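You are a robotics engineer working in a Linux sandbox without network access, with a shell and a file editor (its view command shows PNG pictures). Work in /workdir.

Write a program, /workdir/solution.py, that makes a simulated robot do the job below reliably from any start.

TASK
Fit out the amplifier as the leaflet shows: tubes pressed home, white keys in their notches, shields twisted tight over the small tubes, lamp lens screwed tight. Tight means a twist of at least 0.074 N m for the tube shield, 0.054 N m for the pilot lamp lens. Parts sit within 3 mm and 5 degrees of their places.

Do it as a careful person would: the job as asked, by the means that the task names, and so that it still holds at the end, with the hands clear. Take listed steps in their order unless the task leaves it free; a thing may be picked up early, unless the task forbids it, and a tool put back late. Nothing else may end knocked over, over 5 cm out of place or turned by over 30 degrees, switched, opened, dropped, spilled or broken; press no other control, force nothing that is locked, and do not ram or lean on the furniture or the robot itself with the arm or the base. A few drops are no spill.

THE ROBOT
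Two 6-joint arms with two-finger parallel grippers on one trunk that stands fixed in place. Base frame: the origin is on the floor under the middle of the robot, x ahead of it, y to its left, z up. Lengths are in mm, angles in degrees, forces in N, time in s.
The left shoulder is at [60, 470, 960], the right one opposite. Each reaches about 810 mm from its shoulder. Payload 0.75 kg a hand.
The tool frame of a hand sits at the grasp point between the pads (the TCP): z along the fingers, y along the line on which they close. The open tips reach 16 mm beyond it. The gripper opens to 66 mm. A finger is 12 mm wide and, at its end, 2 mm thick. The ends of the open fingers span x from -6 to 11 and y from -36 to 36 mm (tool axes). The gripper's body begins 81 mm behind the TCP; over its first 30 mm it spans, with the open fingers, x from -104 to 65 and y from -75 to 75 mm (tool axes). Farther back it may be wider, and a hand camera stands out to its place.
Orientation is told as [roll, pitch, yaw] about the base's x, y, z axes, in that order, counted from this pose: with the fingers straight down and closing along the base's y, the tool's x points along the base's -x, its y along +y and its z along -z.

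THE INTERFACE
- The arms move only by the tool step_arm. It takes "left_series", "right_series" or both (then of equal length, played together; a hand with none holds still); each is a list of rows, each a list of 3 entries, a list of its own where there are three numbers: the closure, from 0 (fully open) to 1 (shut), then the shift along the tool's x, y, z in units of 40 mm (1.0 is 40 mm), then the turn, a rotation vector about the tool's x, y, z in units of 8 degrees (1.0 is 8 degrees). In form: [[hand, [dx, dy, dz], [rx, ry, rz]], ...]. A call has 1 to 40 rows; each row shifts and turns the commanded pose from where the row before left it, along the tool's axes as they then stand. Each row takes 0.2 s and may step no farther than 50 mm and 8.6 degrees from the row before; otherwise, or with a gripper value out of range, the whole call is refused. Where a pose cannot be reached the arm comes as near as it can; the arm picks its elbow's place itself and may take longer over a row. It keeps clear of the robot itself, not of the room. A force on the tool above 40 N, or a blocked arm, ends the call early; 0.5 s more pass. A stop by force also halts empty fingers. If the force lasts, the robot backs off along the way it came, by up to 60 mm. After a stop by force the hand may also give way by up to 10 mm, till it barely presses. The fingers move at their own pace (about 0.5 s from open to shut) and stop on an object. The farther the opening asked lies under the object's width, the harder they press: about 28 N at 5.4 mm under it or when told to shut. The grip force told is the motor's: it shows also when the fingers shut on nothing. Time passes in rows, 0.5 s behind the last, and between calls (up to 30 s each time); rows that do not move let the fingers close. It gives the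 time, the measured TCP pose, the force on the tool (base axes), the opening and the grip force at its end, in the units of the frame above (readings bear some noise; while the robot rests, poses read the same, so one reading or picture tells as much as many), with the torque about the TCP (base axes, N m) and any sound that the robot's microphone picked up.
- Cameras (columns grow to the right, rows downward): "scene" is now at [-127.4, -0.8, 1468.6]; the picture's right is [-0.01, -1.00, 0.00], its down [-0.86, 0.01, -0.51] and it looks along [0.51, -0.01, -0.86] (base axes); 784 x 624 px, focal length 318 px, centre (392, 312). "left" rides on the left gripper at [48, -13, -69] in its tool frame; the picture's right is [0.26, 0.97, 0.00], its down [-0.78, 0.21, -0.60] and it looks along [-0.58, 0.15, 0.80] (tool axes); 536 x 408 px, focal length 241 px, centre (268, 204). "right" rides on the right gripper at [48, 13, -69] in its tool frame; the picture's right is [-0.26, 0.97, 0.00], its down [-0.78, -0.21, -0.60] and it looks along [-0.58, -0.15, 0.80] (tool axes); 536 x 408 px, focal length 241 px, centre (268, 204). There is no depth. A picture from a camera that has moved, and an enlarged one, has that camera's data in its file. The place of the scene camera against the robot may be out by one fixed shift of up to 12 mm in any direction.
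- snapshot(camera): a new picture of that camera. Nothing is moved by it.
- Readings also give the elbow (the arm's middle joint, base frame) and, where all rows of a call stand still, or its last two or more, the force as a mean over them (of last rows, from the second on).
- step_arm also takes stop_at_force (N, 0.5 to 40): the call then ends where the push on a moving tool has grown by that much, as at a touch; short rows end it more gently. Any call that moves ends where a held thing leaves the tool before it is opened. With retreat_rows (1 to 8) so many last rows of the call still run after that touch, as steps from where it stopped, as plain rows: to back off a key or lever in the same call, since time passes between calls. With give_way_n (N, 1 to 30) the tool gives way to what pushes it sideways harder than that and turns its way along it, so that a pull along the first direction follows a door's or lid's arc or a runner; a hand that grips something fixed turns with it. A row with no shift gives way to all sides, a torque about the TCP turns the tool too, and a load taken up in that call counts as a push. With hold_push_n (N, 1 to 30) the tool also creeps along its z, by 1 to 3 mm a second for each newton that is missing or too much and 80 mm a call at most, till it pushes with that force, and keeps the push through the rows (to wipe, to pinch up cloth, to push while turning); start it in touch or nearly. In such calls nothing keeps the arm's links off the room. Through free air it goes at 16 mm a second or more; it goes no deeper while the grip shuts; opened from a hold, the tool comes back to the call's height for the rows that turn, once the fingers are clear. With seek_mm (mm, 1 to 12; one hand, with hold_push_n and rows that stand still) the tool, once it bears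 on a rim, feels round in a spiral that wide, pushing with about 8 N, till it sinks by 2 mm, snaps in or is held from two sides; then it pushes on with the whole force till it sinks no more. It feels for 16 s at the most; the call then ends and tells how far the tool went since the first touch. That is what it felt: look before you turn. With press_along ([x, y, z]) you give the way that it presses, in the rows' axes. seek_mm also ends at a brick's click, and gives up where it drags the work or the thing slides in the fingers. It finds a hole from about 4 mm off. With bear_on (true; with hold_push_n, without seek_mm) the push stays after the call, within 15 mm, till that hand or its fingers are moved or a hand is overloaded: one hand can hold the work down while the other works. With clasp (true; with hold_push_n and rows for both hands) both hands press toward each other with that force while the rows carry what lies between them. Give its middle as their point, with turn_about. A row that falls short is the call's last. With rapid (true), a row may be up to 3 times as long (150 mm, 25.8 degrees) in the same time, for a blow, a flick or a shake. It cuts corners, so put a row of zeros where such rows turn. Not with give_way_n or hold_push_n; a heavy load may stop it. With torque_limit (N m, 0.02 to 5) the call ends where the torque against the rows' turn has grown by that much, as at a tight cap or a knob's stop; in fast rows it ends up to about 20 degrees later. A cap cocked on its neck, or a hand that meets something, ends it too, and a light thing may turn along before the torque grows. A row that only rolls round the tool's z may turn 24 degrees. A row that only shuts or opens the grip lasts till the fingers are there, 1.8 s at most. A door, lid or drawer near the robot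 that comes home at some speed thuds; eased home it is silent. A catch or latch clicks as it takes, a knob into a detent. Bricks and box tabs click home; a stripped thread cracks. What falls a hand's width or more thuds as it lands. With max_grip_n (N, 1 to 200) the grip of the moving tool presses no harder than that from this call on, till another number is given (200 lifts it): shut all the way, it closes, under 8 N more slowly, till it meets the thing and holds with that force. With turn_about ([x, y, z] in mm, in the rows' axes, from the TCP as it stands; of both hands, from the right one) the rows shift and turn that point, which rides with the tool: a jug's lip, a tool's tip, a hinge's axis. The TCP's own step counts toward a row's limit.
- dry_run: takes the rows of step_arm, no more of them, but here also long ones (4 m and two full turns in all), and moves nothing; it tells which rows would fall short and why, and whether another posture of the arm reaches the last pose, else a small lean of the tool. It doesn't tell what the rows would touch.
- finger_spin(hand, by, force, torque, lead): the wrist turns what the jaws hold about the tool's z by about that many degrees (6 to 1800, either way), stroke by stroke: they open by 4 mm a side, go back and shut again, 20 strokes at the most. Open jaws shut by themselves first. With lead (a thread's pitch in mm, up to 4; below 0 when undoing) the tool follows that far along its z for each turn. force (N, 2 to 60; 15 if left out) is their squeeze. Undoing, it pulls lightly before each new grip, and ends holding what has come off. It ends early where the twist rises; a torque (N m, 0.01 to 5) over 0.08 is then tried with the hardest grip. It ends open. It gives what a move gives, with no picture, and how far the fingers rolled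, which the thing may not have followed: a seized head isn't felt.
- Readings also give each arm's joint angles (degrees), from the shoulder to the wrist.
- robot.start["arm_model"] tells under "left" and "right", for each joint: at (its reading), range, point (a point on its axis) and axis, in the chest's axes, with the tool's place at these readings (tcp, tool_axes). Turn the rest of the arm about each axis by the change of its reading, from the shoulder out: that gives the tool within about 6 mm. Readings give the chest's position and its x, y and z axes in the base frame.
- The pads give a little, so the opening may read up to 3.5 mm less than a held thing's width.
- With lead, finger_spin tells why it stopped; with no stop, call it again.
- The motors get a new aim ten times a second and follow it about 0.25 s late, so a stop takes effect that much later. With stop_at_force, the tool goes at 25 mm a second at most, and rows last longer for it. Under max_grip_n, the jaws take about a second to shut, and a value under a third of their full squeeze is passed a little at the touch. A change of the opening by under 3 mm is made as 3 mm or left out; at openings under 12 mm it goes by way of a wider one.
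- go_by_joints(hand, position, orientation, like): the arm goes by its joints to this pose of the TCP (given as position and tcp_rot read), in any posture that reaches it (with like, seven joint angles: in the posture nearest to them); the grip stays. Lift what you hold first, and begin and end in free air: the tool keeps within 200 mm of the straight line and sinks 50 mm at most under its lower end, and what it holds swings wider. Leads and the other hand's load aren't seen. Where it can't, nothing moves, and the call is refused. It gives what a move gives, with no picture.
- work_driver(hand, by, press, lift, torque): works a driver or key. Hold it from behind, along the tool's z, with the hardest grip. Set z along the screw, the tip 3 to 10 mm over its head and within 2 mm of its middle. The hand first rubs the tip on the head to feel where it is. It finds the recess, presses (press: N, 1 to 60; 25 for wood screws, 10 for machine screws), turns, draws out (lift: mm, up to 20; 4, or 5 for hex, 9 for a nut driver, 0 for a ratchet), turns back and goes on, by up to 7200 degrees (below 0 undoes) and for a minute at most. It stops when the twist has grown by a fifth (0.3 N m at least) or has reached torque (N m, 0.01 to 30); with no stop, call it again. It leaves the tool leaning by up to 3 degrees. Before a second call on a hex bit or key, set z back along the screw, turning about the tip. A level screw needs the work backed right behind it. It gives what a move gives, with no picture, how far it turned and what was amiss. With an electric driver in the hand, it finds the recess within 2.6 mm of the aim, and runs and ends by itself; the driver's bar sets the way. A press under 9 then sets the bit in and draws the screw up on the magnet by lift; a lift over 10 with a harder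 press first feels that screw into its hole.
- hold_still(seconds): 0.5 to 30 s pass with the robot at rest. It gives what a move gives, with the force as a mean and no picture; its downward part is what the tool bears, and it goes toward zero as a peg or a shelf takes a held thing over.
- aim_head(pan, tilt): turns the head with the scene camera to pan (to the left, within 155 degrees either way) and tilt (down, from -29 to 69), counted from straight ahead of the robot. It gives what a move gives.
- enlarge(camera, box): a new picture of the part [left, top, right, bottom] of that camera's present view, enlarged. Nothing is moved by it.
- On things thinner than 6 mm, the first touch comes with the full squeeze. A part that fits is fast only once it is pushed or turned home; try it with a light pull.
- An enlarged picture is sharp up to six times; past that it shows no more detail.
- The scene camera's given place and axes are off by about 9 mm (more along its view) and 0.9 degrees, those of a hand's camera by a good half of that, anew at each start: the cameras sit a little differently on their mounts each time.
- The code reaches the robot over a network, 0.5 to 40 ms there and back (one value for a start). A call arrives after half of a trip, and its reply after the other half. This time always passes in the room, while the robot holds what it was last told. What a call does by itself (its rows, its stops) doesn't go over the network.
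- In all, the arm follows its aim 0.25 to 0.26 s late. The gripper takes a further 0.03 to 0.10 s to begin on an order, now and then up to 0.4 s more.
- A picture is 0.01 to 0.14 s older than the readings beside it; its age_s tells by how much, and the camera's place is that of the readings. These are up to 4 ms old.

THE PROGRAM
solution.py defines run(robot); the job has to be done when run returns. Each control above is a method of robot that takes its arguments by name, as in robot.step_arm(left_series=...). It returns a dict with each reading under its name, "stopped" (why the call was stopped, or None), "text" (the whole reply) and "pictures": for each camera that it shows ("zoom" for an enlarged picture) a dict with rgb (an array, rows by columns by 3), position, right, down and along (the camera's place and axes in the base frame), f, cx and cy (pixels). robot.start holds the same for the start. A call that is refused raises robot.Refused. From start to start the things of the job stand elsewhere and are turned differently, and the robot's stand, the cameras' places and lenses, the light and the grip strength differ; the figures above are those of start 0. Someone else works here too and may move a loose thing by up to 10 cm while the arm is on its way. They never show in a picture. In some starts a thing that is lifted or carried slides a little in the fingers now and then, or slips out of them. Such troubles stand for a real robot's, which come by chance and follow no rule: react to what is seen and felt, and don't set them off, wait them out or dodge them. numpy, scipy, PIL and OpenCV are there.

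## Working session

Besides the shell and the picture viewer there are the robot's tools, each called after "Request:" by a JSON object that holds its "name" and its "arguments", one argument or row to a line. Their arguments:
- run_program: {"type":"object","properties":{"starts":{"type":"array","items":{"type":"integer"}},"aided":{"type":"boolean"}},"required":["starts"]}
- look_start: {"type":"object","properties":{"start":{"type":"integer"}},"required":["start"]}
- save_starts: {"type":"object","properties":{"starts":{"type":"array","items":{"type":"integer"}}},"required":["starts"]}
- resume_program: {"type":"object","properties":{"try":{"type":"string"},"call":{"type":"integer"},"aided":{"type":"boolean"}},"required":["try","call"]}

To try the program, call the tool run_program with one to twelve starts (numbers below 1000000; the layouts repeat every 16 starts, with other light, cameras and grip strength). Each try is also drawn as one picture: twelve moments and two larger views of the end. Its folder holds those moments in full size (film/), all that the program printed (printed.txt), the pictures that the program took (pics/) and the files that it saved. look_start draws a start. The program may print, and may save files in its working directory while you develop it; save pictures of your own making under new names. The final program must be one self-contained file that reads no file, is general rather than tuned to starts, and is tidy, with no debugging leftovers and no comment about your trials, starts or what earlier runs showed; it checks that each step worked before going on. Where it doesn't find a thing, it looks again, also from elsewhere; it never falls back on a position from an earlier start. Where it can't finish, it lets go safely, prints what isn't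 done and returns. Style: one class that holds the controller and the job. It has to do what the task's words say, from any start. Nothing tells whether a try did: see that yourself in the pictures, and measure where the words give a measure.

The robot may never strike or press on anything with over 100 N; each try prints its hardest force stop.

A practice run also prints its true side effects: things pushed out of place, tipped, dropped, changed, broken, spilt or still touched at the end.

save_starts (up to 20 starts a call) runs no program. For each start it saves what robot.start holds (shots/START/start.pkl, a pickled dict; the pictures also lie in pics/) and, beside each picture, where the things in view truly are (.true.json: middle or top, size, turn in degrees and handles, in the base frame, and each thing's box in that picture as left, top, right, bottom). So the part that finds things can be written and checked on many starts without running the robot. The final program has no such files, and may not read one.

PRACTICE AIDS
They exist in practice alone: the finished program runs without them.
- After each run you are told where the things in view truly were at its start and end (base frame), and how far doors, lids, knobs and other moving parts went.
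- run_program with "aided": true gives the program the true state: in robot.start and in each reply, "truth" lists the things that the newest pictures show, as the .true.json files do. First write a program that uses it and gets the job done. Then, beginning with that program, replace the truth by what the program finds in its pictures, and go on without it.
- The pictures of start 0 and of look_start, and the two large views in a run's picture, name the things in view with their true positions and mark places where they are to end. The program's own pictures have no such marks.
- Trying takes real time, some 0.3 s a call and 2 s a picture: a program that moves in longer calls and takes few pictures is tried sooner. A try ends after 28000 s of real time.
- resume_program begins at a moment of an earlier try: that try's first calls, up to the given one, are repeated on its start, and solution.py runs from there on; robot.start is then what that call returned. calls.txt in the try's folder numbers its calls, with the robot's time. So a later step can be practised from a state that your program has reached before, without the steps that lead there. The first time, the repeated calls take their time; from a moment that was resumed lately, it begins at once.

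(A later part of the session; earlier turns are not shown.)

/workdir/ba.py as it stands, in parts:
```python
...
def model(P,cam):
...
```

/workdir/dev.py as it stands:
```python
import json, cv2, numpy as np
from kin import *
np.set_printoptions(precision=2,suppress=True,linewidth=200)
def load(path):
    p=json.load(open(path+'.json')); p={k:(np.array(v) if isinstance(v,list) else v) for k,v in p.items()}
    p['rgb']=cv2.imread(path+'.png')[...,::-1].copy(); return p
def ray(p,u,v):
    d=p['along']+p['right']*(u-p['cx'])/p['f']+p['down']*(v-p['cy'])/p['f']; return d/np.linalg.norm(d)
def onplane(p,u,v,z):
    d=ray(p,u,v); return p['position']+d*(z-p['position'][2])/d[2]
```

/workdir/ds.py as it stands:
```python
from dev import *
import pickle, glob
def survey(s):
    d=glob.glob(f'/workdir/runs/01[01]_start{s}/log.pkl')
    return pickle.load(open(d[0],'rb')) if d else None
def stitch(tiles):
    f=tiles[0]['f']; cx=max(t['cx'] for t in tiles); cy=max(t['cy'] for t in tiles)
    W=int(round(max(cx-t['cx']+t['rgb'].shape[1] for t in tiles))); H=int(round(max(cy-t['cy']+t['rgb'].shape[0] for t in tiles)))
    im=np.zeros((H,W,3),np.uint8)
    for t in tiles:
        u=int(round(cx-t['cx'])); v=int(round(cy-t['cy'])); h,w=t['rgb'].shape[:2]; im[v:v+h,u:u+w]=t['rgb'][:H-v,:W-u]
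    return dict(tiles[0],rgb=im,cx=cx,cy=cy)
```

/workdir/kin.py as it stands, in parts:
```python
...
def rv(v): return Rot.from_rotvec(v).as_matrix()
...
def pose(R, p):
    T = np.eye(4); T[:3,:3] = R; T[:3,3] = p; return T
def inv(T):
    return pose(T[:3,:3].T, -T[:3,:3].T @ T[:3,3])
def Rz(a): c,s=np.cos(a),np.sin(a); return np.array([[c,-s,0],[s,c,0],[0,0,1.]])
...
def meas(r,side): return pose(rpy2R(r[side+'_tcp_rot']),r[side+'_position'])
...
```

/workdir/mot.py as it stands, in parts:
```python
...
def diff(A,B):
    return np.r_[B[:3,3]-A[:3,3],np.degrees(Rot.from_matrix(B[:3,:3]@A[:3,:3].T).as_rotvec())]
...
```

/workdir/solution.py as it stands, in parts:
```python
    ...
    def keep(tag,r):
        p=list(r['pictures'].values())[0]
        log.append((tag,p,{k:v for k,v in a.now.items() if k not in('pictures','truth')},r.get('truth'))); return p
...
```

View /workdir/tmp/m.png

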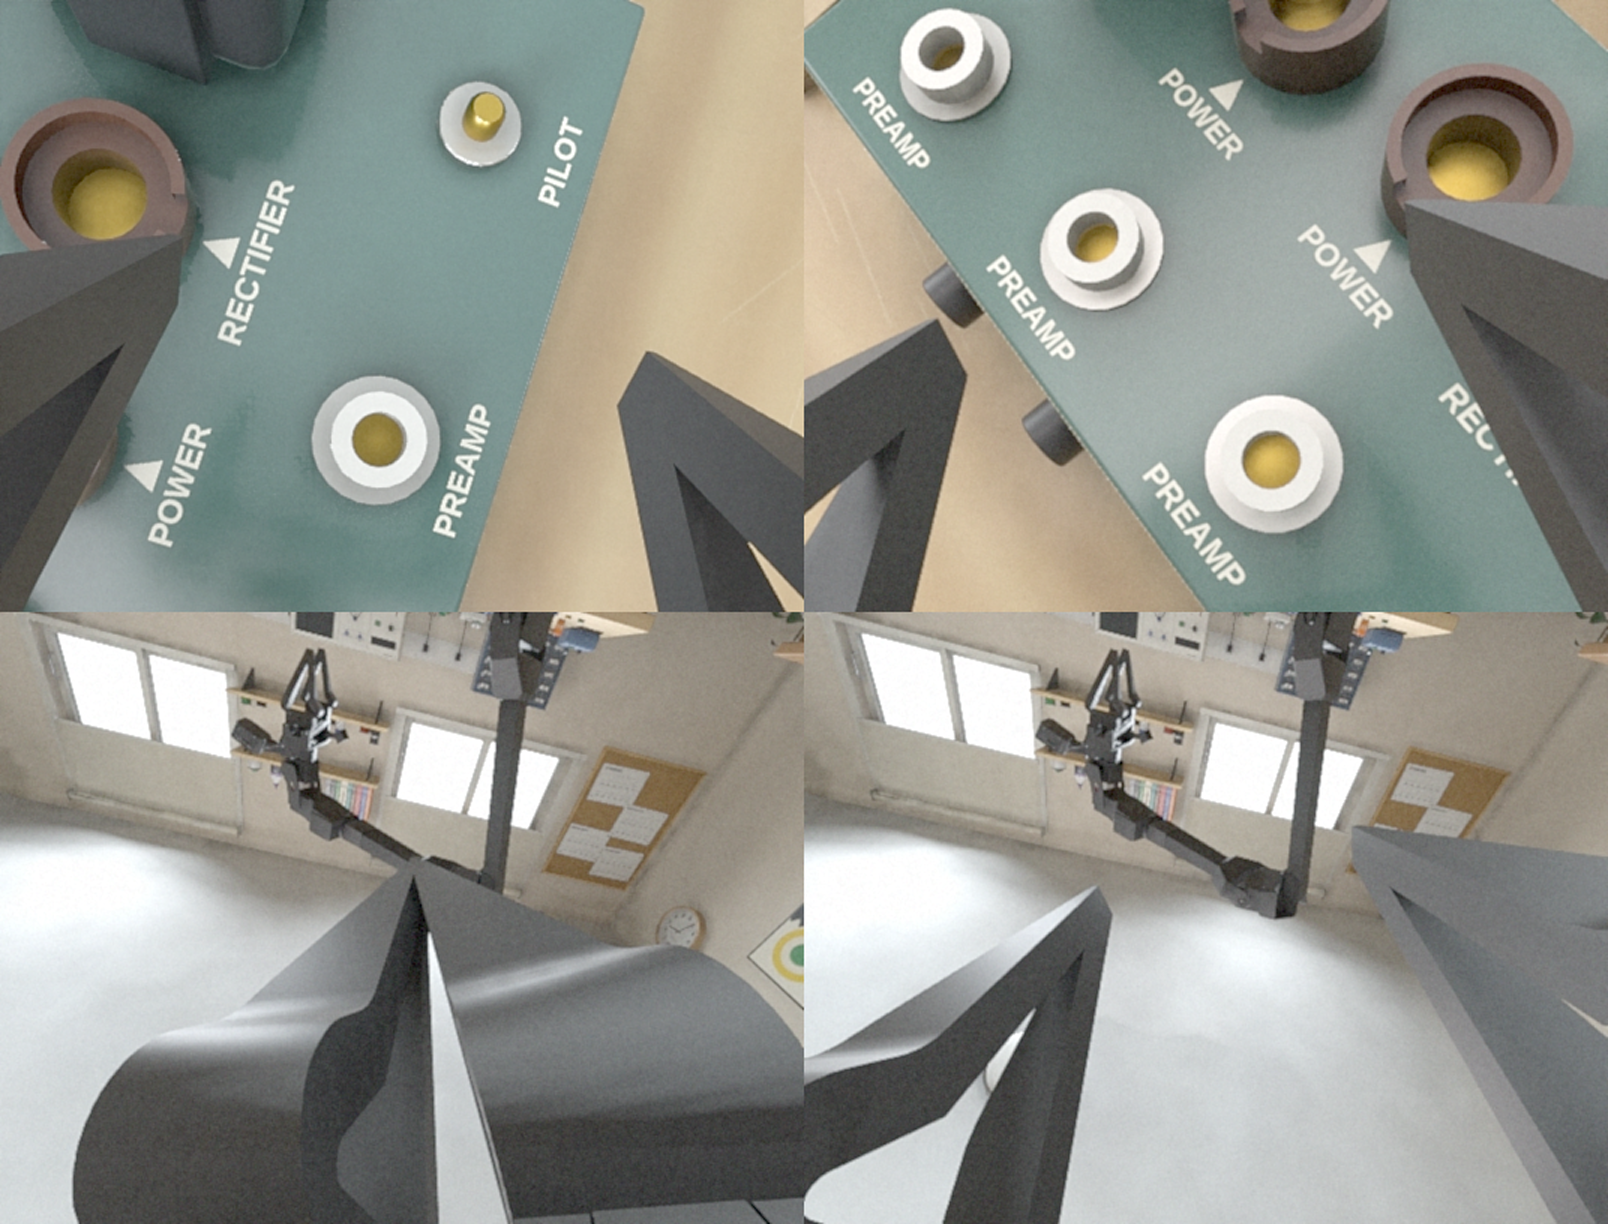

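```bash
cd /workdir && cat > vis.py <<'EOF'
import cv2, numpy as np
from types import SimpleNamespace as Bag
from scipy.spatial import ConvexHull
from kin import *
from mot import diff, moved
rng=np.random.default_rng(0)
def unit(v): return v/np.maximum(np.linalg.norm(v,axis=-1,keepdims=True),1e-9)
def apply(T,P): return np.asarray(P,float)@T[:3,:3].T+T[:3,3]
def shift(*p): return pose(np.eye(3),p)
def hull(V):
    return np.unique(ConvexHull(V).equations.round(5),axis=0)
def corners(x,y,z): return np.array([(a,b,c) for a in x for b in y for c in z],float)
def block(x,y,z): return hull(corners(x,y,z))
def ring(r,z,at=(0,0),n=12):
    a=np.arange(n)*2*np.pi/n
    return np.stack([at[0]+r*np.cos(a),at[1]+r*np.sin(a),np.full(n,z)],1)
def drum(r,z0,z1,at=(0,0)): return hull(np.r_[ring(r,z0,at),ring(r,z1,at)])
def placed(T,solids): return [s@inv(T) for s in solids]
def hidden(P,eye,solids,slack=0.4):
    out=np.zeros(len(P),bool)
    for s in solids:
        a=s[:,:3]@eye+s[:,3]+slack; b=(P-eye)@s[:,:3].T
        t=-a/np.where(np.abs(b)<1e-9,1e-9,b)
        out|=np.where(b<0,t,0).max(1).clip(0)<np.where(b>=0,t,1).min(1).clip(None,1)
    return out
def axes_of(pic):
    U,_,V=np.linalg.svd(np.stack([pic['right'],pic['down'],pic['along']],1)); return pose(U@V,pic['position'])
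MOUNT={h:axes_of(dict(position=[48,-13*s,-69],right=[.26*s,.97,0],down=[-.78,.21*s,-.6],along=[-.58,.15*s,.8])) for h,s in(('left',1),('right',-1))}
GREEN,LIGHT,WOOD,RED,AMBER=range(5)
BLURS=(6,3,1.2,0)
def view(pic,eye):
    rgb=cv2.GaussianBlur(pic['rgb'].astype(np.float32),(0,0),0.8)
    gx=cv2.Sobel(rgb,-1,1,0,scale=1/8); gy=cv2.Sobel(rgb,-1,0,1,scale=1/8)
    xx,yy,xy=(gx*gx).mean(2),(gy*gy).mean(2),(gx*gy).mean(2)
    grey=rgb.mean(2)
    norm=cv2.dilate(xx+yy,np.ones((3,3)))+(1.5+0.012*grey)**2
    E=np.dstack([xx-yy,2*xy])/norm[...,None]
    edges=[cv2.GaussianBlur(E,(0,0),b)*np.float32(np.hypot(b,1.2)/1.2)**0.75 if b else E for b in BLURS]
    r,g,b=np.log(rgb+6).transpose(2,0,1); lum=np.log(grey+6)
    tones=np.clip([(g-r-0.05)/0.1,(lum-cv2.blur(lum,(121,121)))/0.4,(r-b-0.4)/0.15,np.minimum(r-g-0.55,0.4-g+b)/0.1,np.minimum(r-g-0.45,g-b-0.5)/0.1],-1,1)
    return Bag(eye=eye,f=pic['f'],centre=np.array([pic['cx'],pic['cy']])-0.5,size=np.array(grey.shape[::-1]),edges=edges,tones=tones,rgb=pic['rgb'],blocked=[])
def pixels(v,P):
    C=(P-v.eye[:3,3])@v.eye[:3,:3]
    return (C[...,:2]*(v.f/np.maximum(C[...,2:],1))+v.centre).astype(np.float32)
def in_view(v,P,solids=()):
    uv=pixels(v,P)
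    return (uv>2).all(1)&(uv<v.size-3).all(1)&~hidden(P,v.eye[:3,3],[*solids,*v.blocked])
def lookup(image,uv): return cv2.remap(image,uv,None,cv2.INTER_LINEAR)
def segment(a,b,n):
    a,b=np.array(a,float),np.array(b,float)
    return np.c_[a+np.outer((np.arange(n)+.5)/n,b-a),np.tile(unit(b-a),(n,1))]
def circle(r,z,at=(0,0),n=24):
    return np.c_[ring(r,z,at,n),ring(1,0,n=n)[:,[1,0,2]]*[-1,1,0]]
def flanks(eye,r,z0,z1,at=(0,0),n=6):
    d=eye[:2]-at; a=np.arctan2(d[1],d[0]); b=np.arccos(min(1,r/np.hypot(*d)))
    P=[at+r*np.array([np.cos(a+s*b),np.sin(a+s*b)]) for s in(1,-1)]
    return np.vstack([segment((*p,z0),(*p,z1),n) for p in P])
def box_edges(x,y,z,pitch):
    V=corners(x,y,z)
    return np.vstack([segment(V[i],V[i|k],max(1,int(np.linalg.norm(V[i]-V[i|k])/pitch))) for i in range(8) for k in(1,2,4) if not i&k])
def spots(P,tone,weight): return np.c_[P,np.tile([tone,weight],(len(P),1))]
def gather(v,model,T):
    E,S=model.marks(apply(inv(T),v.eye[:3,3])); solids=placed(T,model.opaque)
    return E[in_view(v,apply(T,E[:,:3]),solids)],S[in_view(v,apply(T,S[:,:3]),solids)]
def evidence(v,marks,Ts,level):
    E,S=marks; R=Ts[:,:3,:3].transpose(0,2,1); t=Ts[:,None,:3,3]; total=np.zeros(len(Ts))
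    if len(E):
        uv=pixels(v,E[:,:3]@R+t); d=unit(pixels(v,(E[:,:3]+E[:,3:6]*.5)@R[0]+t[0])-uv[0])
        e=lookup(v.edges[level],uv)
        total+=e[...,0]@(d[:,1]**2-d[:,0]**2)-e[...,1]@(2*d[:,0]*d[:,1])
    if len(S):
        uv=pixels(v,S[:,:3]@R+t)
        for k in np.unique(S[:,3]):
            m=S[:,3]==k; total+=lookup(v.tones[int(k)],np.ascontiguousarray(uv[:,m]))@S[m,4]
    return total
def nudged(T,X,pivot):
    R=rv(np.radians(X[:,3:])); Ts=np.tile(T,(len(X),1,1))
    Ts[:,:3,:3]=R@T[:3,:3]; Ts[:,:3,3]=R@(T[:3,3]-pivot)+pivot+X[:,:3]
    return Ts
def fit(views,model,T,spread,pivot=None,levels=(0,0,1,1,2,2,3,3),n=120,rounds=3):
    pivot=T[:3,3] if pivot is None else pivot
    k=spread.shape[1]; mean=np.zeros(k); root=np.eye(k); best=T
    for level in levels:
        marks=[gather(v,model,best) for v in views]
        for _ in range(rounds):
            Z=mean+np.r_[np.zeros((1,k)),rng.normal(size=(n,k))]@root.T
            Ts=nudged(T,Z@spread.T,pivot)
            score=sum(evidence(v,m,Ts,level) for v,m in zip(views,marks))-(Z*Z).sum(1)/2
            top=np.argsort(-score)[:n//6]; w=np.log(len(top)+.5)-np.log(np.arange(len(top))+1); w/=w.sum()
            D=Z[top]-mean; mean=w@Z[top]
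            root=np.linalg.cholesky(0.75*(D.T*w)@D+0.25*root@root.T)
        best=nudged(T,(spread@mean)[None],pivot)[0]
    marks=[gather(v,model,best) for v in views]
    total=sum(evidence(v,m,best[None],len(BLURS)-1)[0] for v,m in zip(views,marks))
    full=sum(len(E)+np.abs(S[:,4]).sum() for E,S in marks)
    return Bag(T=best,score=total-mean@mean/2,match=total/max(full,1),count=full,z=mean)
def draw(v,model,T,k=2,im=None,col=(0,0,255)):
    if im is None: im=cv2.resize((255*(v.rgb[...,::-1]/255.)**.75).astype(np.uint8),None,fx=k,fy=k,interpolation=cv2.INTER_CUBIC)
    E,S=gather(v,model,T)
    if len(E):
        for u in pixels(v,apply(T,E[:,:3])): cv2.circle(im,(int(round((u[0]+.5)*k-.5)),int(round((u[1]+.5)*k-.5))),1,col,-1)
    return im
def fingers(w):
    return [hull([(x,s*(w/2+y),z) for z,xs,ys in((17,(-6,6),(-.5,3)),(-50,(-33,33),(3,28)),(-80,(-30,30),(5,28))) for x in xs for y in ys]) for s in(1,-1)]
DIM=dict(H=47,dx=80,dy=160,px=-44,py1=115,py2=45,py3=-25,lx=-44,ly=-110,ox=31,oy=58,fr=16,fh=1,br=11.6,bh=8,bi=6.6,orr=19.5,oh=17,oi=16.7,oc=10.5,od=13,lr=10.3,lh=2,sr=4.2,sh=11,t0=2.6,t1=11.5,tw=4.5,
   cx0=22,cx1=58,cy0=92,cy1=152,ch=75)
def chassis_model(d=DIM):
    d=Bag(**d); pre=[(d.px,y) for y in(d.py1,d.py2,d.py3)]; octs=[(d.ox,y) for y in(d.oy,0,-d.oy)]; pil=(d.lx,d.ly)
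    cores=[((d.cx0,d.cx1),(s*d.cy0,s*d.cy1),(0,d.ch)) for s in(1,-1)]
    opaque=[block((-d.dx,d.dx),(-d.dy,d.dy),(-d.H,0))]+[block(*c) for c in cores]+[block((d.cx0-18,d.cx1+18),(s*(d.cy0+3),s*(d.cy1-3)),(2,d.ch-8)) for s in(1,-1)]
    opaque+=[drum(d.br,0,d.bh,p) for p in pre]+[drum(d.orr,0,d.oh,p) for p in octs]+[drum(d.sr,0,d.sh,pil)]
    a=np.linspace(0,1,2)
    fixed=[segment((-d.dx,-d.dy,0),(-d.dx,d.dy,0),50),segment((d.dx,-d.dy,0),(d.dx,d.dy,0),40)]+[segment((-d.dx,s*d.dy,0),(d.dx,s*d.dy,0),24) for s in(1,-1)]
    for p in pre: fixed+=[circle(d.fr,d.fh,p,32),circle(d.br,d.bh,p),circle(d.bi,d.bh,p,20)]
    for p in octs:
        A,B,C=(d.t1,p[1],0),(d.t0,p[1]+d.tw,0),(d.t0,p[1]-d.tw,0)
        fixed+=[circle(d.orr,0,p,32),circle(d.orr,d.oh,p,32),circle(d.oi,d.oh,p),segment(A,B,4),segment(B,C,4),segment(C,A,4)]
    fixed+=[circle(d.lr,d.lh,pil)]
    G=corners(np.arange(-72,80,12),np.arange(-150,151,12),[0])
    G=G[np.min([np.hypot(*(G[:,:2]-p).T) for p in pre+octs+[pil]],0)>22]
    S=np.vstack([spots(G,GREEN,.3),spots(corners((-88,88),np.arange(-150,151,12),[0]),GREEN,-.3),spots(corners(np.arange(-72,80,12),(-168,168),[0]),GREEN,-.3)]
      +[spots(ring(9,d.bh,p),LIGHT,.7) for p in pre]+[spots(ring(r,d.oh,p),GREEN,-.5) for p in octs for r in(8,16)]+[spots(ring(7,d.lh+.5,pil),GREEN,-.5)])
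    def marks(eye):
        return np.vstack(fixed+[flanks(eye,d.orr,0,d.oh,p,4) for p in octs]),S
    return Bag(marks=marks,opaque=opaque)
EOF
cat > t1.py <<'EOF'
from ds import *
from vis import *
import time
def truth_top(tr):
    t=[t for t in tr if 'chassis' in t['name']][0]; R=Rz(np.radians(t['yaw']+90))
    return pose(R,np.array([*t['centre'][:2],787.])+R@[6,0,0])
if __name__=='__main__':
  M=chassis_model(); out=[]
  for run in ('013_start28','013_start17'):
    L=pickle.load(open(f'runs/{run}/log.pkl','rb')); C=truth_top(L[0][3])
    for i,(tag,p,r,_) in enumerate(L):
        if tag not in('left','right'): continue
        T=meas(r,tag); v=view(p,T@MOUNT[tag]); v.blocked=placed(T,fingers(66))
        t0=time.time()
        fs=[fit([v],M,C,np.diag([7,7,7,2.5,2.5,2.5]),T[:3,3]) for _ in range(3)]
        f=max(fs,key=lambda f:f.score)
        Tt=C@inv(f.T)@T
        print(run,i,tag,[round(g.match,2) for g in fs],int(f.count),diff(T,Tt),np.ptp([diff(T,C@inv(g.T)@T) for g in fs],axis=0).max().round(2),round((time.time()-t0)/3,2))
        out.append((run,i,tag,inv(f.T)@v.eye,f.match))
        if i==6 and run=='013_start28': cv2.imwrite('tmp/m.png',draw(v,M,f.T,3))
  pickle.dump(out,open('tmp/fits.pkl','wb'))
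EOF
python t1.py | cut -c5-
```

```text
start28 2 left [np.float64(0.55), np.float64(0.56), np.float64(0.56)] 576 [-2.87  0.24  0.47 -0.51 -1.62 -2.14] 1.49 0.12
start28 4 left [np.float64(0.56), np.float64(0.57), np.float64(0.57)] 697 [-3.13  1.14 -4.63 -1.22  0.29 -2.3 ] 1.13 0.13
start28 6 left [np.float64(0.56), np.float64(0.56), np.float64(0.57)] 581 [-2.42 -2.53 -1.97  0.45  0.5  -2.48] 1.75 0.12
start28 8 left [np.float64(0.57), np.float64(0.56), np.float64(0.57)] 579 [-2.66 -3.1  -4.16  0.36  1.29 -2.31] 1.4 0.12
start28 10 left [np.float64(0.57), np.float64(0.57), np.float64(0.58)] 520 [-3.46 -3.07 -4.81  0.55  1.39 -2.11] 3.63 0.11
start28 12 left [np.float64(0.58), np.float64(0.58), np.float64(0.58)] 570 [-3.53  1.19 -6.    0.12  2.16 -2.18] 2.02 0.11
start28 14 left [np.float64(0.59), np.float64(0.6), np.float64(0.6)] 551 [-3.15 -0.49 -1.26 -1.62 -1.22 -2.08] 0.35 0.11
start28 16 left [np.float64(0.64), np.float64(0.64), np.float64(0.63)] 490 [-2.31 -2.42 -2.86 -2.13 -0.61 -1.94] 1.46 0.1
start28 18 left [np.float64(0.6), np.float64(0.59), np.float64(0.59)] 680 [-3.1  -0.87 -2.51 -1.86 -0.18 -2.03] 1.04 0.13
start28 20 left [np.float64(0.61), np.float64(0.61), np.float64(0.6)] 658 [-3.46 -1.63 -2.07 -1.93 -0.5  -2.15] 0.93 0.13
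start28 22 left [np.float64(0.57), np.float64(0.57), np.float64(0.57)] 691 [ 5.14 11.5  -3.39  0.88 -0.29  0.68] 1.09 0.13
start28 24 left [np.float64(0.57), np.float64(0.57), np.float64(0.57)] 635 [ 3.39  8.07 -0.87 -1.07 -2.09 -0.16] 0.94 0.13
start28 26 left [np.float64(0.6), np.float64(0.61), np.float64(0.6)] 506 [ 6.87  1.97  3.39 -1.99 -0.81 -0.36] 1.57 0.11
start28 28 left [np.float64(0.58), np.float64(0.59), np.float64(0.58)] 637 [-5.23  3.87  2.67 -1.   -5.37 -0.68] 1.1 0.13
start28 30 left [np.float64(0.63), np.float64(0.62), np.float64(0.62)] 202 [ 8.24  6.74  3.81 -2.33  0.44 -0.35] 1.77 0.07
start28 32 right [np.float64(0.47), np.float64(0.47), np.float64(0.48)] 675 [-7.15  1.53 -7.14 -1.96 -3.63  0.87] 1.53 0.13
start28 34 right [np.float64(0.48), np.float64(0.45), np.float64(0.49)] 619 [-6.81  3.49 -4.41 -2.53 -3.37  0.54] 1.98 0.12
start28 36 right [np.float64(0.63), np.float64(0.63), np.float64(0.61)] 472 [-5.02  2.59 -7.03 -1.84 -1.94  0.53] 2.68 0.1
start28 38 right [np.float64(0.57), np.float64(0.57), np.float64(0.56)] 487 [-7.11  6.58 -2.68 -1.81 -2.69  0.56] 0.4 0.1
start28 40 right [np.float64(0.6), np.float64(0.6), np.float64(0.61)] 188 [-0.03  4.4   1.87 -1.91 -3.67  1.83] 0.92 0.06
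start28 42 right [np.float64(0.59), np.float64(0.59), np.float64(0.58)] 146 [ 6.62 -0.7   0.69 -1.86 -1.    0.15] 5.57 0.06
start28 44 right [np.float64(0.57), np.float64(0.56), np.float64(0.57)] 317 [ 5.98  7.27  1.5  -3.55  1.52  0.9 ] 3.29 0.08
start28 46 right [np.float64(0.49), np.float64(0.49), np.float64(0.5)] 303 [ 6.98  4.36 -0.91 -2.16  0.09  1.15] 1.93 0.08
start28 48 right [np.float64(0.54), np.float64(0.55), np.float64(0.52)] 283 [ 3.9   3.87 -0.18 -2.26 -1.48  0.95] 0.86 0.08
start28 50 right [np.float64(0.51), np.float64(0.49), np.float64(0.51)] 303 [ 1.47 -0.84 -8.11 -4.1  -0.64  1.25] 2.18 0.08
start28 52 right [np.float64(0.56), np.float64(0.55), np.float64(0.55)] 624 [-5.15  0.61 -9.91 -2.11 -1.26  2.31] 0.4 0.12
start28 54 right [np.float64(0.56), np.float64(0.56), np.float64(0.56)] 493 [-12.48  -0.18 -15.56  -2.69  -5.2    1.12] 0.41 0.1
start28 56 right [np.float64(0.57), np.float64(0.57), np.float64(0.57)] 403 [-14.93   1.61 -13.79  -2.12  -5.1    1.09] 0.57 0.09
start28 58 right [np.float64(0.51), np.float64(0.51), np.float64(0.52)] 620 [-9.56 -3.88 -9.32 -1.14 -4.96  0.46] 1.83 0.12
start17 2 left [np.float64(0.58), np.float64(0.58), np.float64(0.59)] 738 [ 1.7   3.36 -5.17  0.38  1.21 -0.55] 1.21 0.14
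start17 4 left [np.float64(0.54), np.float64(0.53), np.float64(0.54)] 692 [ 2.16  3.7  -0.69  0.8   0.55  0.12] 1.22 0.13
start17 6 left [np.float64(0.56), np.float64(0.57), np.float64(0.56)] 573 [-4.7   2.54 -1.33  1.22 -1.59  0.38] 1.78 0.12
start17 8 left [np.float64(0.54), np.float64(0.54), np.float64(0.55)] 706 [ 4.16  3.28 -0.51  0.96  0.74  0.02] 1.37 0.13
start17 10 left [np.float64(0.57), np.float64(0.57), np.float64(0.57)] 583 [3.75 2.6  3.83 1.23 0.91 1.35] 0.73 0.12
start17 12 left [np.float64(0.55), np.float64(0.55), np.float64(0.56)] 627 [ 3.01  3.3  -2.19  0.16 -0.45  0.2 ] 2.7 0.12
start17 14 left [np.float64(0.54), np.float64(0.54), np.float64(0.54)] 628 [ 4.09  4.32 -0.22  0.16  0.98  0.71] 1.86 0.13
start17 16 left [np.float64(0.61), np.float64(0.6), np.float64(0.61)] 562 [ 3.87  4.    1.8  -0.58  1.05  0.66] 1.18 0.12
start17 18 left [np.float64(0.57), np.float64(0.56), np.float64(0.57)] 679 [ 3.04  9.32 -1.77  1.38  0.87  0.01] 0.94 0.14
start17 20 left [np.float64(0.6), np.float64(0.59), np.float64(0.59)] 659 [-2.88  7.98 -3.36  0.83  0.63  0.08] 0.63 0.12
start17 22 left [np.float64(0.66), np.float64(0.66), np.float64(0.66)] 435 [-3.37  5.21 -1.17  1.75  0.52  0.58] 1.14 0.09
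start17 24 left [np.float64(0.55), np.float64(0.56), np.float64(0.56)] 725 [-6.68  4.44 -4.21  0.13 -1.02 -0.84] 1.64 0.14
start17 26 left [np.float64(0.55), np.float64(0.56), np.float64(0.55)] 652 [-4.67  3.33 -4.9  -0.07  0.34 -1.57] 3.06 0.13
start17 28 right [np.float64(0.47), np.float64(0.5), np.float64(0.49)] 690 [-4.63  0.66 -9.9   0.45 -1.39  0.18] 2.09 0.14
start17 30 right [np.float64(0.48), np.float64(0.51), np.float64(0.5)] 645 [-4.8   1.6  -7.75 -0.21 -1.17  0.08] 2.49 0.13
start17 32 right [np.float64(0.54), np.float64(0.58), np.float64(0.58)] 454 [-5.75 -1.79 -9.93  0.7  -2.28  0.14] 3.01 0.1
start17 34 right [np.float64(0.6), np.float64(0.59), np.float64(0.59)] 203 [-6.8  -3.62 -6.92 -0.98  0.42  1.2 ] 0.53 0.07
start17 36 right [np.float64(0.54), np.float64(0.51), np.float64(0.52)] 386 [ 2.48  0.16 -4.69 -0.65 -0.58  0.95] 3.9 0.09
start17 38 right [np.float64(0.54), np.float64(0.5), np.float64(0.54)] 261 [ 5.82  0.96 -6.19 -0.63  1.08  1.55] 5.03 0.07
start17 40 right [np.float64(0.56), np.float64(0.56), np.float64(0.55)] 635 [ 4.8  -4.72 -8.17  0.76 -0.17  1.49] 0.88 0.13
start17 42 right [np.float64(0.56), np.float64(0.56), np.float64(0.57)] 524 [ 6.22 -5.9  -6.63 -0.4   1.04  1.06] 0.84 0.12
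start17 44 right [np.float64(0.54), np.float64(0.56), np.float64(0.55)] 597 [ 0.42 -3.   -6.56  0.17 -0.99  0.64] 2.03 0.12
start17 46 right [np.float64(0.56), np.float64(0.56), np.float64(0.56)] 279 [ 0.54 -4.9  -5.05 -0.99  1.21  1.29] 0.41 0.08
start17 48 right [np.float64(0.46), np.float64(0.47), np.float64(0.46)] 318 [ 0.15  3.32 -1.33 -2.41  0.65  1.18] 3.45 0.09
start17 50 right [np.float64(0.59), np.float64(0.6), np.float64(0.59)] 480 [ 0.47 -2.98 -5.59  0.8   0.44  0.97] 1.61 0.11
start17 52 right [np.float64(0.65), np.float64(0.68), np.float64(0.66)] 319 [ 1.35 -3.39 -4.55  0.93  0.99  1.1 ] 4.36 0.08
```

View /workdir/tmp/m.png

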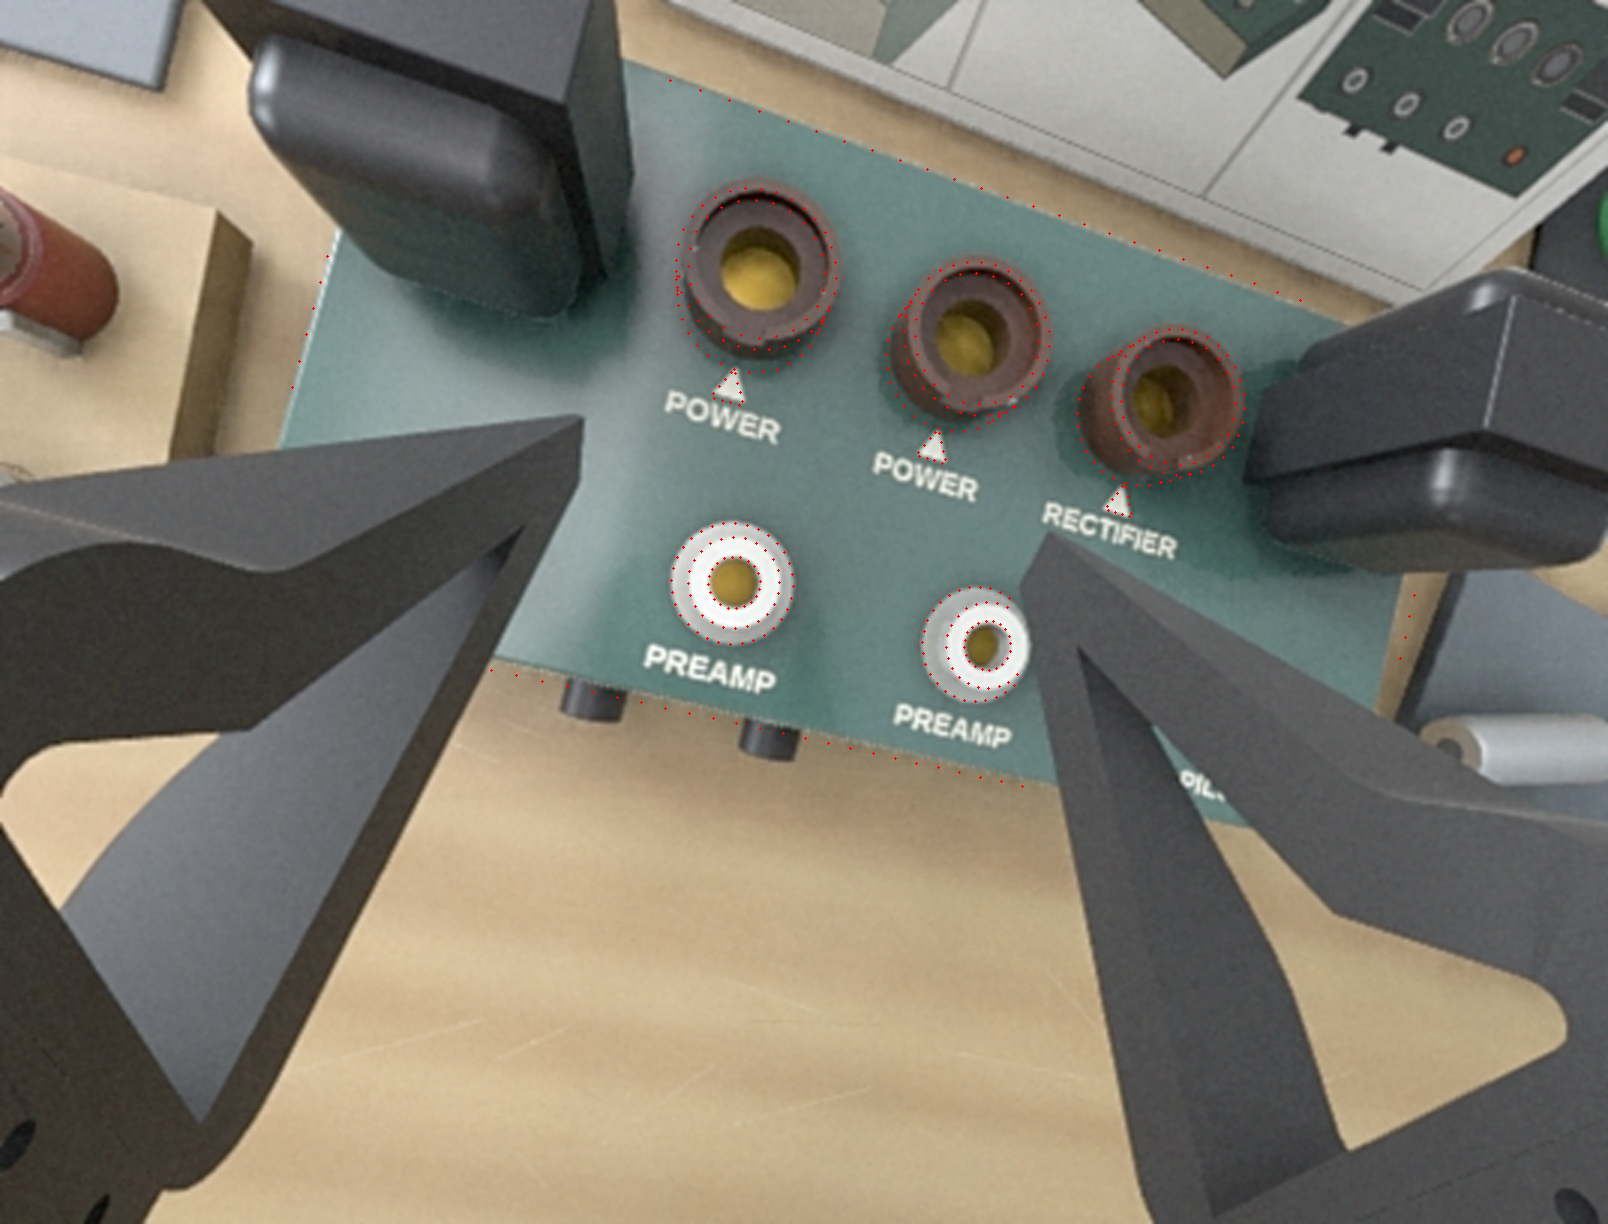

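```bash
cd /workdir && cat > gba.py <<'EOF'
"""General edge bundle adjustment for model dimensions (development only)."""
from vis import *
def correspond(v,P,D,reach,floor=4):
    u=pixels(v,P).astype(float); t=unit(pixels(v,P+D*.3)-u); n=t[:,::-1]*[1,-1]
    o=np.arange(-reach-1,reach+1.01,.25)
    if not hasattr(v,'im'): v.im=cv2.GaussianBlur(v.rgb.astype(np.float32),(0,0),0.6)
    pr=sum(cv2.remap(v.im,(u[:,None]+o[None,:,None]*n[:,None]+t[:,None]*k).astype(np.float32),None,cv2.INTER_CUBIC,borderMode=cv2.BORDER_REPLICATE) for k in(-1,0,1))/3
    g=np.linalg.norm(pr[:,4:]-pr[:,:-4],axis=2); o=o[2:-2]
    peak=np.zeros_like(g); peak[:,1:-1]=np.where((g[:,1:-1]>=g[:,2:])&(g[:,1:-1]>g[:,:-2]),g[:,1:-1],0)
    i=np.argmax(np.sqrt(peak)*np.exp(-.5*(o/reach*1.3)**2),1); r=np.arange(len(i)); ok=peak[r,i]>floor; i=np.clip(i,1,len(o)-2)
    a,b,c=g[r,i-1],g[r,i],g[r,i+1]; d=o[i]+.25*np.clip(.5*(a-c)/(a-2*b+c-1e-9),-1,1)
    return u+n*d[:,None],n,ok
def pix64(v,P):
    C=(P-v.eye[:3,3])@v.eye[:3,:3]; return C[:,:2]*v.f/np.maximum(C[:,2:],1)+v.centre
def adjust(groups,make,dim,fixed=(),reaches=(5,4,3,3,2,2,1.5,1.5),prior=None,dsig=5,floor=4):
    """groups: list of Bag(views,T); the model's pose T is free in each group"""
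    dim=dict(dim); names=[k for k in dim if k not in fixed]; d0=dict(dim)
    for reach in reaches:
        models=[make(dim)]+[make({**dim,k:dim[k]+.01}) for k in names]; blocks=[]
        for g in groups:
            A=[];B=[];R=[]
            for v in g.views:
                eye=apply(inv(g.T),v.eye[:3,3]); Es=[m.marks(eye)[0] if not hasattr(v,'arg') else m.marks(eye,v.arg)[0] for m in models]; E=Es[0]
                P=apply(g.T,E[:,:3]); m=in_view(v,P,placed(g.T,models[0].opaque))
                if m.sum()<5: continue
                e,n,ok=correspond(v,P[m],E[m,3:6]@g.T[:3,:3].T,reach*max(1,(v.f/241)**.5 if v.f<1200 else 1),floor); m[m]=ok; e,n=e[ok],n[ok]
                res=lambda Q:((pix64(v,Q)-e)*n).sum(1); r=res(P[m])
                A.append(np.stack([(res(apply(g.T,F[m,:3]))-r)/.01 for F in Es[1:]],1))
                B.append(np.stack([(res(apply(U,E[m,:3]))-r)/.01 for U in nudged(g.T,np.eye(6)*.01,g.T[:3,3])],1)); R.append(r)
            blocks.append((np.vstack(A),np.vstack(B),np.concatenate(R)) if R else None)
        x=np.zeros(len(names)); ys=[np.zeros(6) for _ in groups]
        for it in range(6):
            H=np.eye(len(names))/dsig**2; b=-np.array([dim[k]-d0[k] for k in names])/dsig**2; keep=[]
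            for blk,y,g in zip(blocks,ys,groups):
                if blk is None: keep.append(None); continue
                A,B,r=blk; w=4/(1+((r+A@x+B@y)/(reach/4))**2)
                Hy=(B.T*w)@B+np.eye(6)*1e-2; by=-(B.T*w)@r
                if prior is not None: Hy+=np.diag(1/prior**2); by-=diff(g.T0,g.T)/prior**2
                C=np.linalg.inv(Hy); AB=(A.T*w)@B
                H+=(A.T*w)@A-AB@C@AB.T; b+=-(A.T*w)@r-AB@C@by; keep.append((C,AB,by))
            x=np.linalg.solve(H,b); ys=[k[0]@(k[2]-k[1].T@x) if k else np.zeros(6) for k in keep]
        for k,dx in zip(names,x): dim[k]+=dx
        for g,y in zip(groups,ys): g.T=nudged(g.T,y[None],g.T[:3,3])[0]
        rr=[np.median(np.abs(b[2]+b[0]@x+b[1]@y)) for b,y in zip(blocks,ys) if b]
        print(reach,'median',np.round(np.percentile(rr,[10,50,90,100]),2))
    sd=np.sqrt(np.diag(np.linalg.inv(H)))
    print(', '.join(f'{k}={dim[k]:.2f}'+(f'(±{s:.1f})' if s>.1 else '') for k,s in zip(names,sd)))
    return dim
EOF
python - <<'EOF'
import re
s=open('/workdir/vis.py').read()
s=s.replace("fixed+=[circle(d.lr,d.lh,pil)]","fixed+=[circle(d.lr,d.lh,pil),circle(d.st,d.sh,pil,10),segment((-d.dx,-d.dy,-d.H),(-d.dx,d.dy,-d.H),30)]+[box_edges(*c,12) for c in cores]")
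s=s.replace("circle(d.oi,d.oh,p),","circle(d.oi,d.oh,p),circle(d.oc,d.od,p,20),")
s=s.replace("sr=4.2,","sr=4.2,st=3.6,")
s=s.replace("opaque+=[drum(d.br,0,d.bh,p) for p in pre]+[drum(d.orr,0,d.oh,p) for p in octs]","opaque+=[drum(d.br,0,d.bh,p) for p in pre]+[drum(d.orr,0,d.od,p) for p in octs]")
s=s.replace("max(1,int(np.linalg.norm(V[i]-V[i|k])/pitch))","pitch").replace("box_edges(*c,12)","box_edges(*c,6)")
open('/workdir/vis.py','w').write(s)
EOF
cat > t2.py <<'EOF'
from ds import *
from gba import *
from t1 import truth_top
fits=pickle.load(open('tmp/fits.pkl','rb')); Ls={r:pickle.load(open(f'runs/{r}/log.pkl','rb')) for r in('013_start28','013_start17')}
groups=[]
def light(p,eye):
    return Bag(eye=eye,f=p['f'],centre=np.array([p['cx'],p['cy']])-.5,size=np.array(p['rgb'].shape[1::-1]),rgb=p['rgb'],blocked=[])
for run,i,tag,eye,m in fits:
    vs=[light(Ls[run][j][1],eye) for j in(i,i+1)]
    for v in vs: v.blocked=placed(eye@inv(MOUNT[tag]),[f-[0,0,0,3] for f in fingers(66)])
    groups.append(Bag(views=vs,T=np.eye(4),id=(run,i,tag)))
import sys
dim=dict(DIM,cx0=22,cx1=52,cy0=92,cy1=156,dx=79,dy=158,orr=19)
dim=adjust(groups,chassis_model,dim,fixed=('py1','py3'),reaches=(6,6,5,4,3,3,2,2,1.5,1.5))
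pickle.dump((dim,[(g.id,inv(g.T)@g.views[0].eye) for g in groups]),open('tmp/dim.pkl','wb'))
M=chassis_model(dim)
cv2.imwrite('tmp/m.png',np.vstack([np.hstack([draw(groups[i].views[0],M,groups[i].T,2) for i in ii])[:600,100:-100] for ii in((2,15),(28,7))]))
EOF
time python t2.py
```

```text
6 median [0.3  0.49 0.8  1.  ]
6 median [0.27 0.44 0.76 1.03]
5 median [0.26 0.39 0.67 0.84]
4 median [0.24 0.35 0.6  0.74]
3 median [0.23 0.32 0.55 0.72]
3 median [0.24 0.32 0.53 0.71]
2 median [0.21 0.29 0.47 0.65]
2 median [0.21 0.27 0.41 0.69]
1.5 median [0.18 0.23 0.34 0.56]
1.5 median [0.17 0.22 0.31 0.55]
H=49.67(±0.2), dx=79.24, dy=159.24, px=-45.74, py2=45.04, lx=-45.76, ly=-109.99, ox=32.22, oy=58.07, fr=16.03, fh=2.03, br=11.56, bh=9.08, bi=6.56, orr=19.28, oh=14.71, oi=18.17, oc=10.29, od=12.08, lr=10.84, lh=3.65, sr=4.20(±5.0), st=3.61, sh=12.12, t0=2.01, t1=10.58, tw=4.21, cx0=21.77, cx1=50.78, cy0=95.22, cy1=154.86, ch=73.54
real	0m16.720s
user	0m17.919s
sys	0m0.443s
```

View /workdir/tmp/m.png

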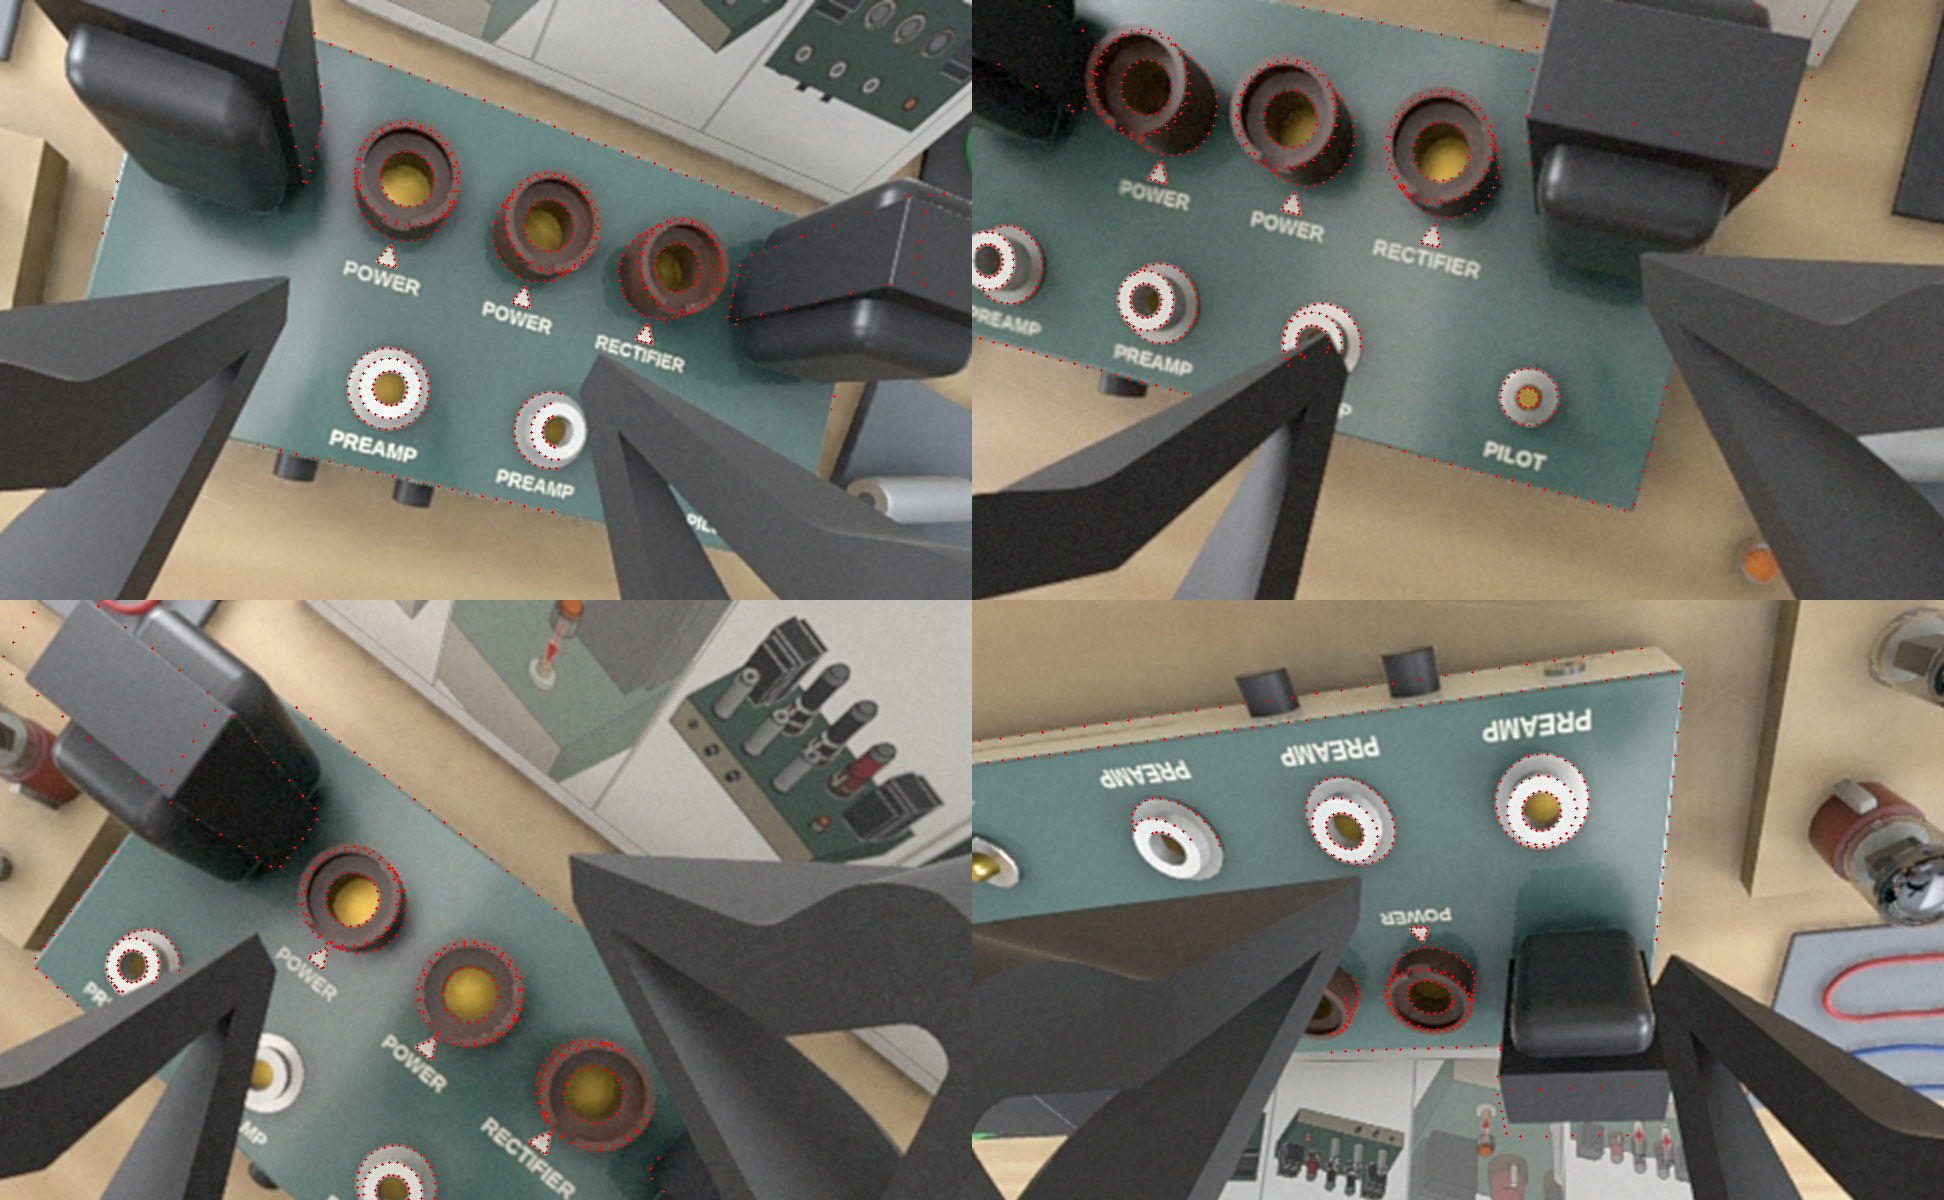

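```bash
cd /workdir && cat > t3.py <<'EOF'
exec(open('t2.py').read().split('import sys')[0])
dim,eyes=pickle.load(open('tmp/dim.pkl','rb'))
for g,(i,e) in zip(groups,eyes): g.T=g.views[0].eye@inv(e)
def bp(i,u,v,z):
    e=eyes[i][1]; V=groups[i].views[0]; d=e[:3,:3]@np.r_[(np.array([u,v])/2-.25-V.centre)/V.f,1]; return e[:3,3]+d*(z-e[2,3])/d[2]
print([bp(15,u-972,v,73) for u,v in((1530,118),(1778,172),(1808,40))])
print([bp(28,u+100,v-600,73) for u,v in((26,678),(165,797),(232,713),(82,603))])
print([bp(2,u+100,v,73) for u,v in((890,272),(908,197))])
dim.update(cx0=18,cx1=50,cy0=91,cy1=151,ch=73,oi=16.5,oh=15.5)
dim=adjust(groups,chassis_model,dim,fixed=('py1','py3'),reaches=(2,2,1.5,1.5,1.2,1.2))
pickle.dump((dim,[(g.id,inv(g.T)@g.views[0].eye) for g in groups]),open('tmp/dim2.pkl','wb'))
M=chassis_model(dim)
cv2.imwrite('tmp/m.png',np.hstack([draw(groups[i].views[1],M,groups[i].T,2)[:600,100:-100] for i in (15,2)]))
EOF
python t3.py
```

```text
[array([ 18.78, -97.28,  73.  ]), array([  18.28, -153.67,   73.  ]), array([  46.44, -152.24,   73.  ])]
[array([ 23.45, 146.15,  73.  ]), array([22.48, 92.73, 73.  ]), array([50.59, 91.43, 73.  ]), array([ 48.79, 145.06,  73.  ])]
[array([ 22.08, -87.87,  73.  ]), array([ 45.87, -88.49,  73.  ])]
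2 median [0.14 0.18 0.25 0.6 ]
2 median [0.13 0.17 0.24 0.57]
1.5 median [0.13 0.16 0.22 0.47]
1.5 median [0.13 0.16 0.23 0.37]
1.2 median [0.13 0.16 0.22 0.29]
1.2 median [0.13 0.16 0.22 0.32]
H=50.23(±0.3), dx=79.15, dy=159.26, px=-45.61, py2=45.02, lx=-45.63, ly=-109.96, ox=32.43, oy=58.03, fr=16.03, fh=2.13, br=11.55, bh=9.19, bi=6.56, orr=19.47, oh=16.81, oi=16.43, oc=10.28, od=11.82, lr=10.84, lh=3.75, sr=4.20(±5.0), st=3.60, sh=12.22, t0=2.09, t1=10.67, tw=4.23, cx0=19.22, cx1=50.52, cy0=91.24, cy1=151.84, ch=72.18
```

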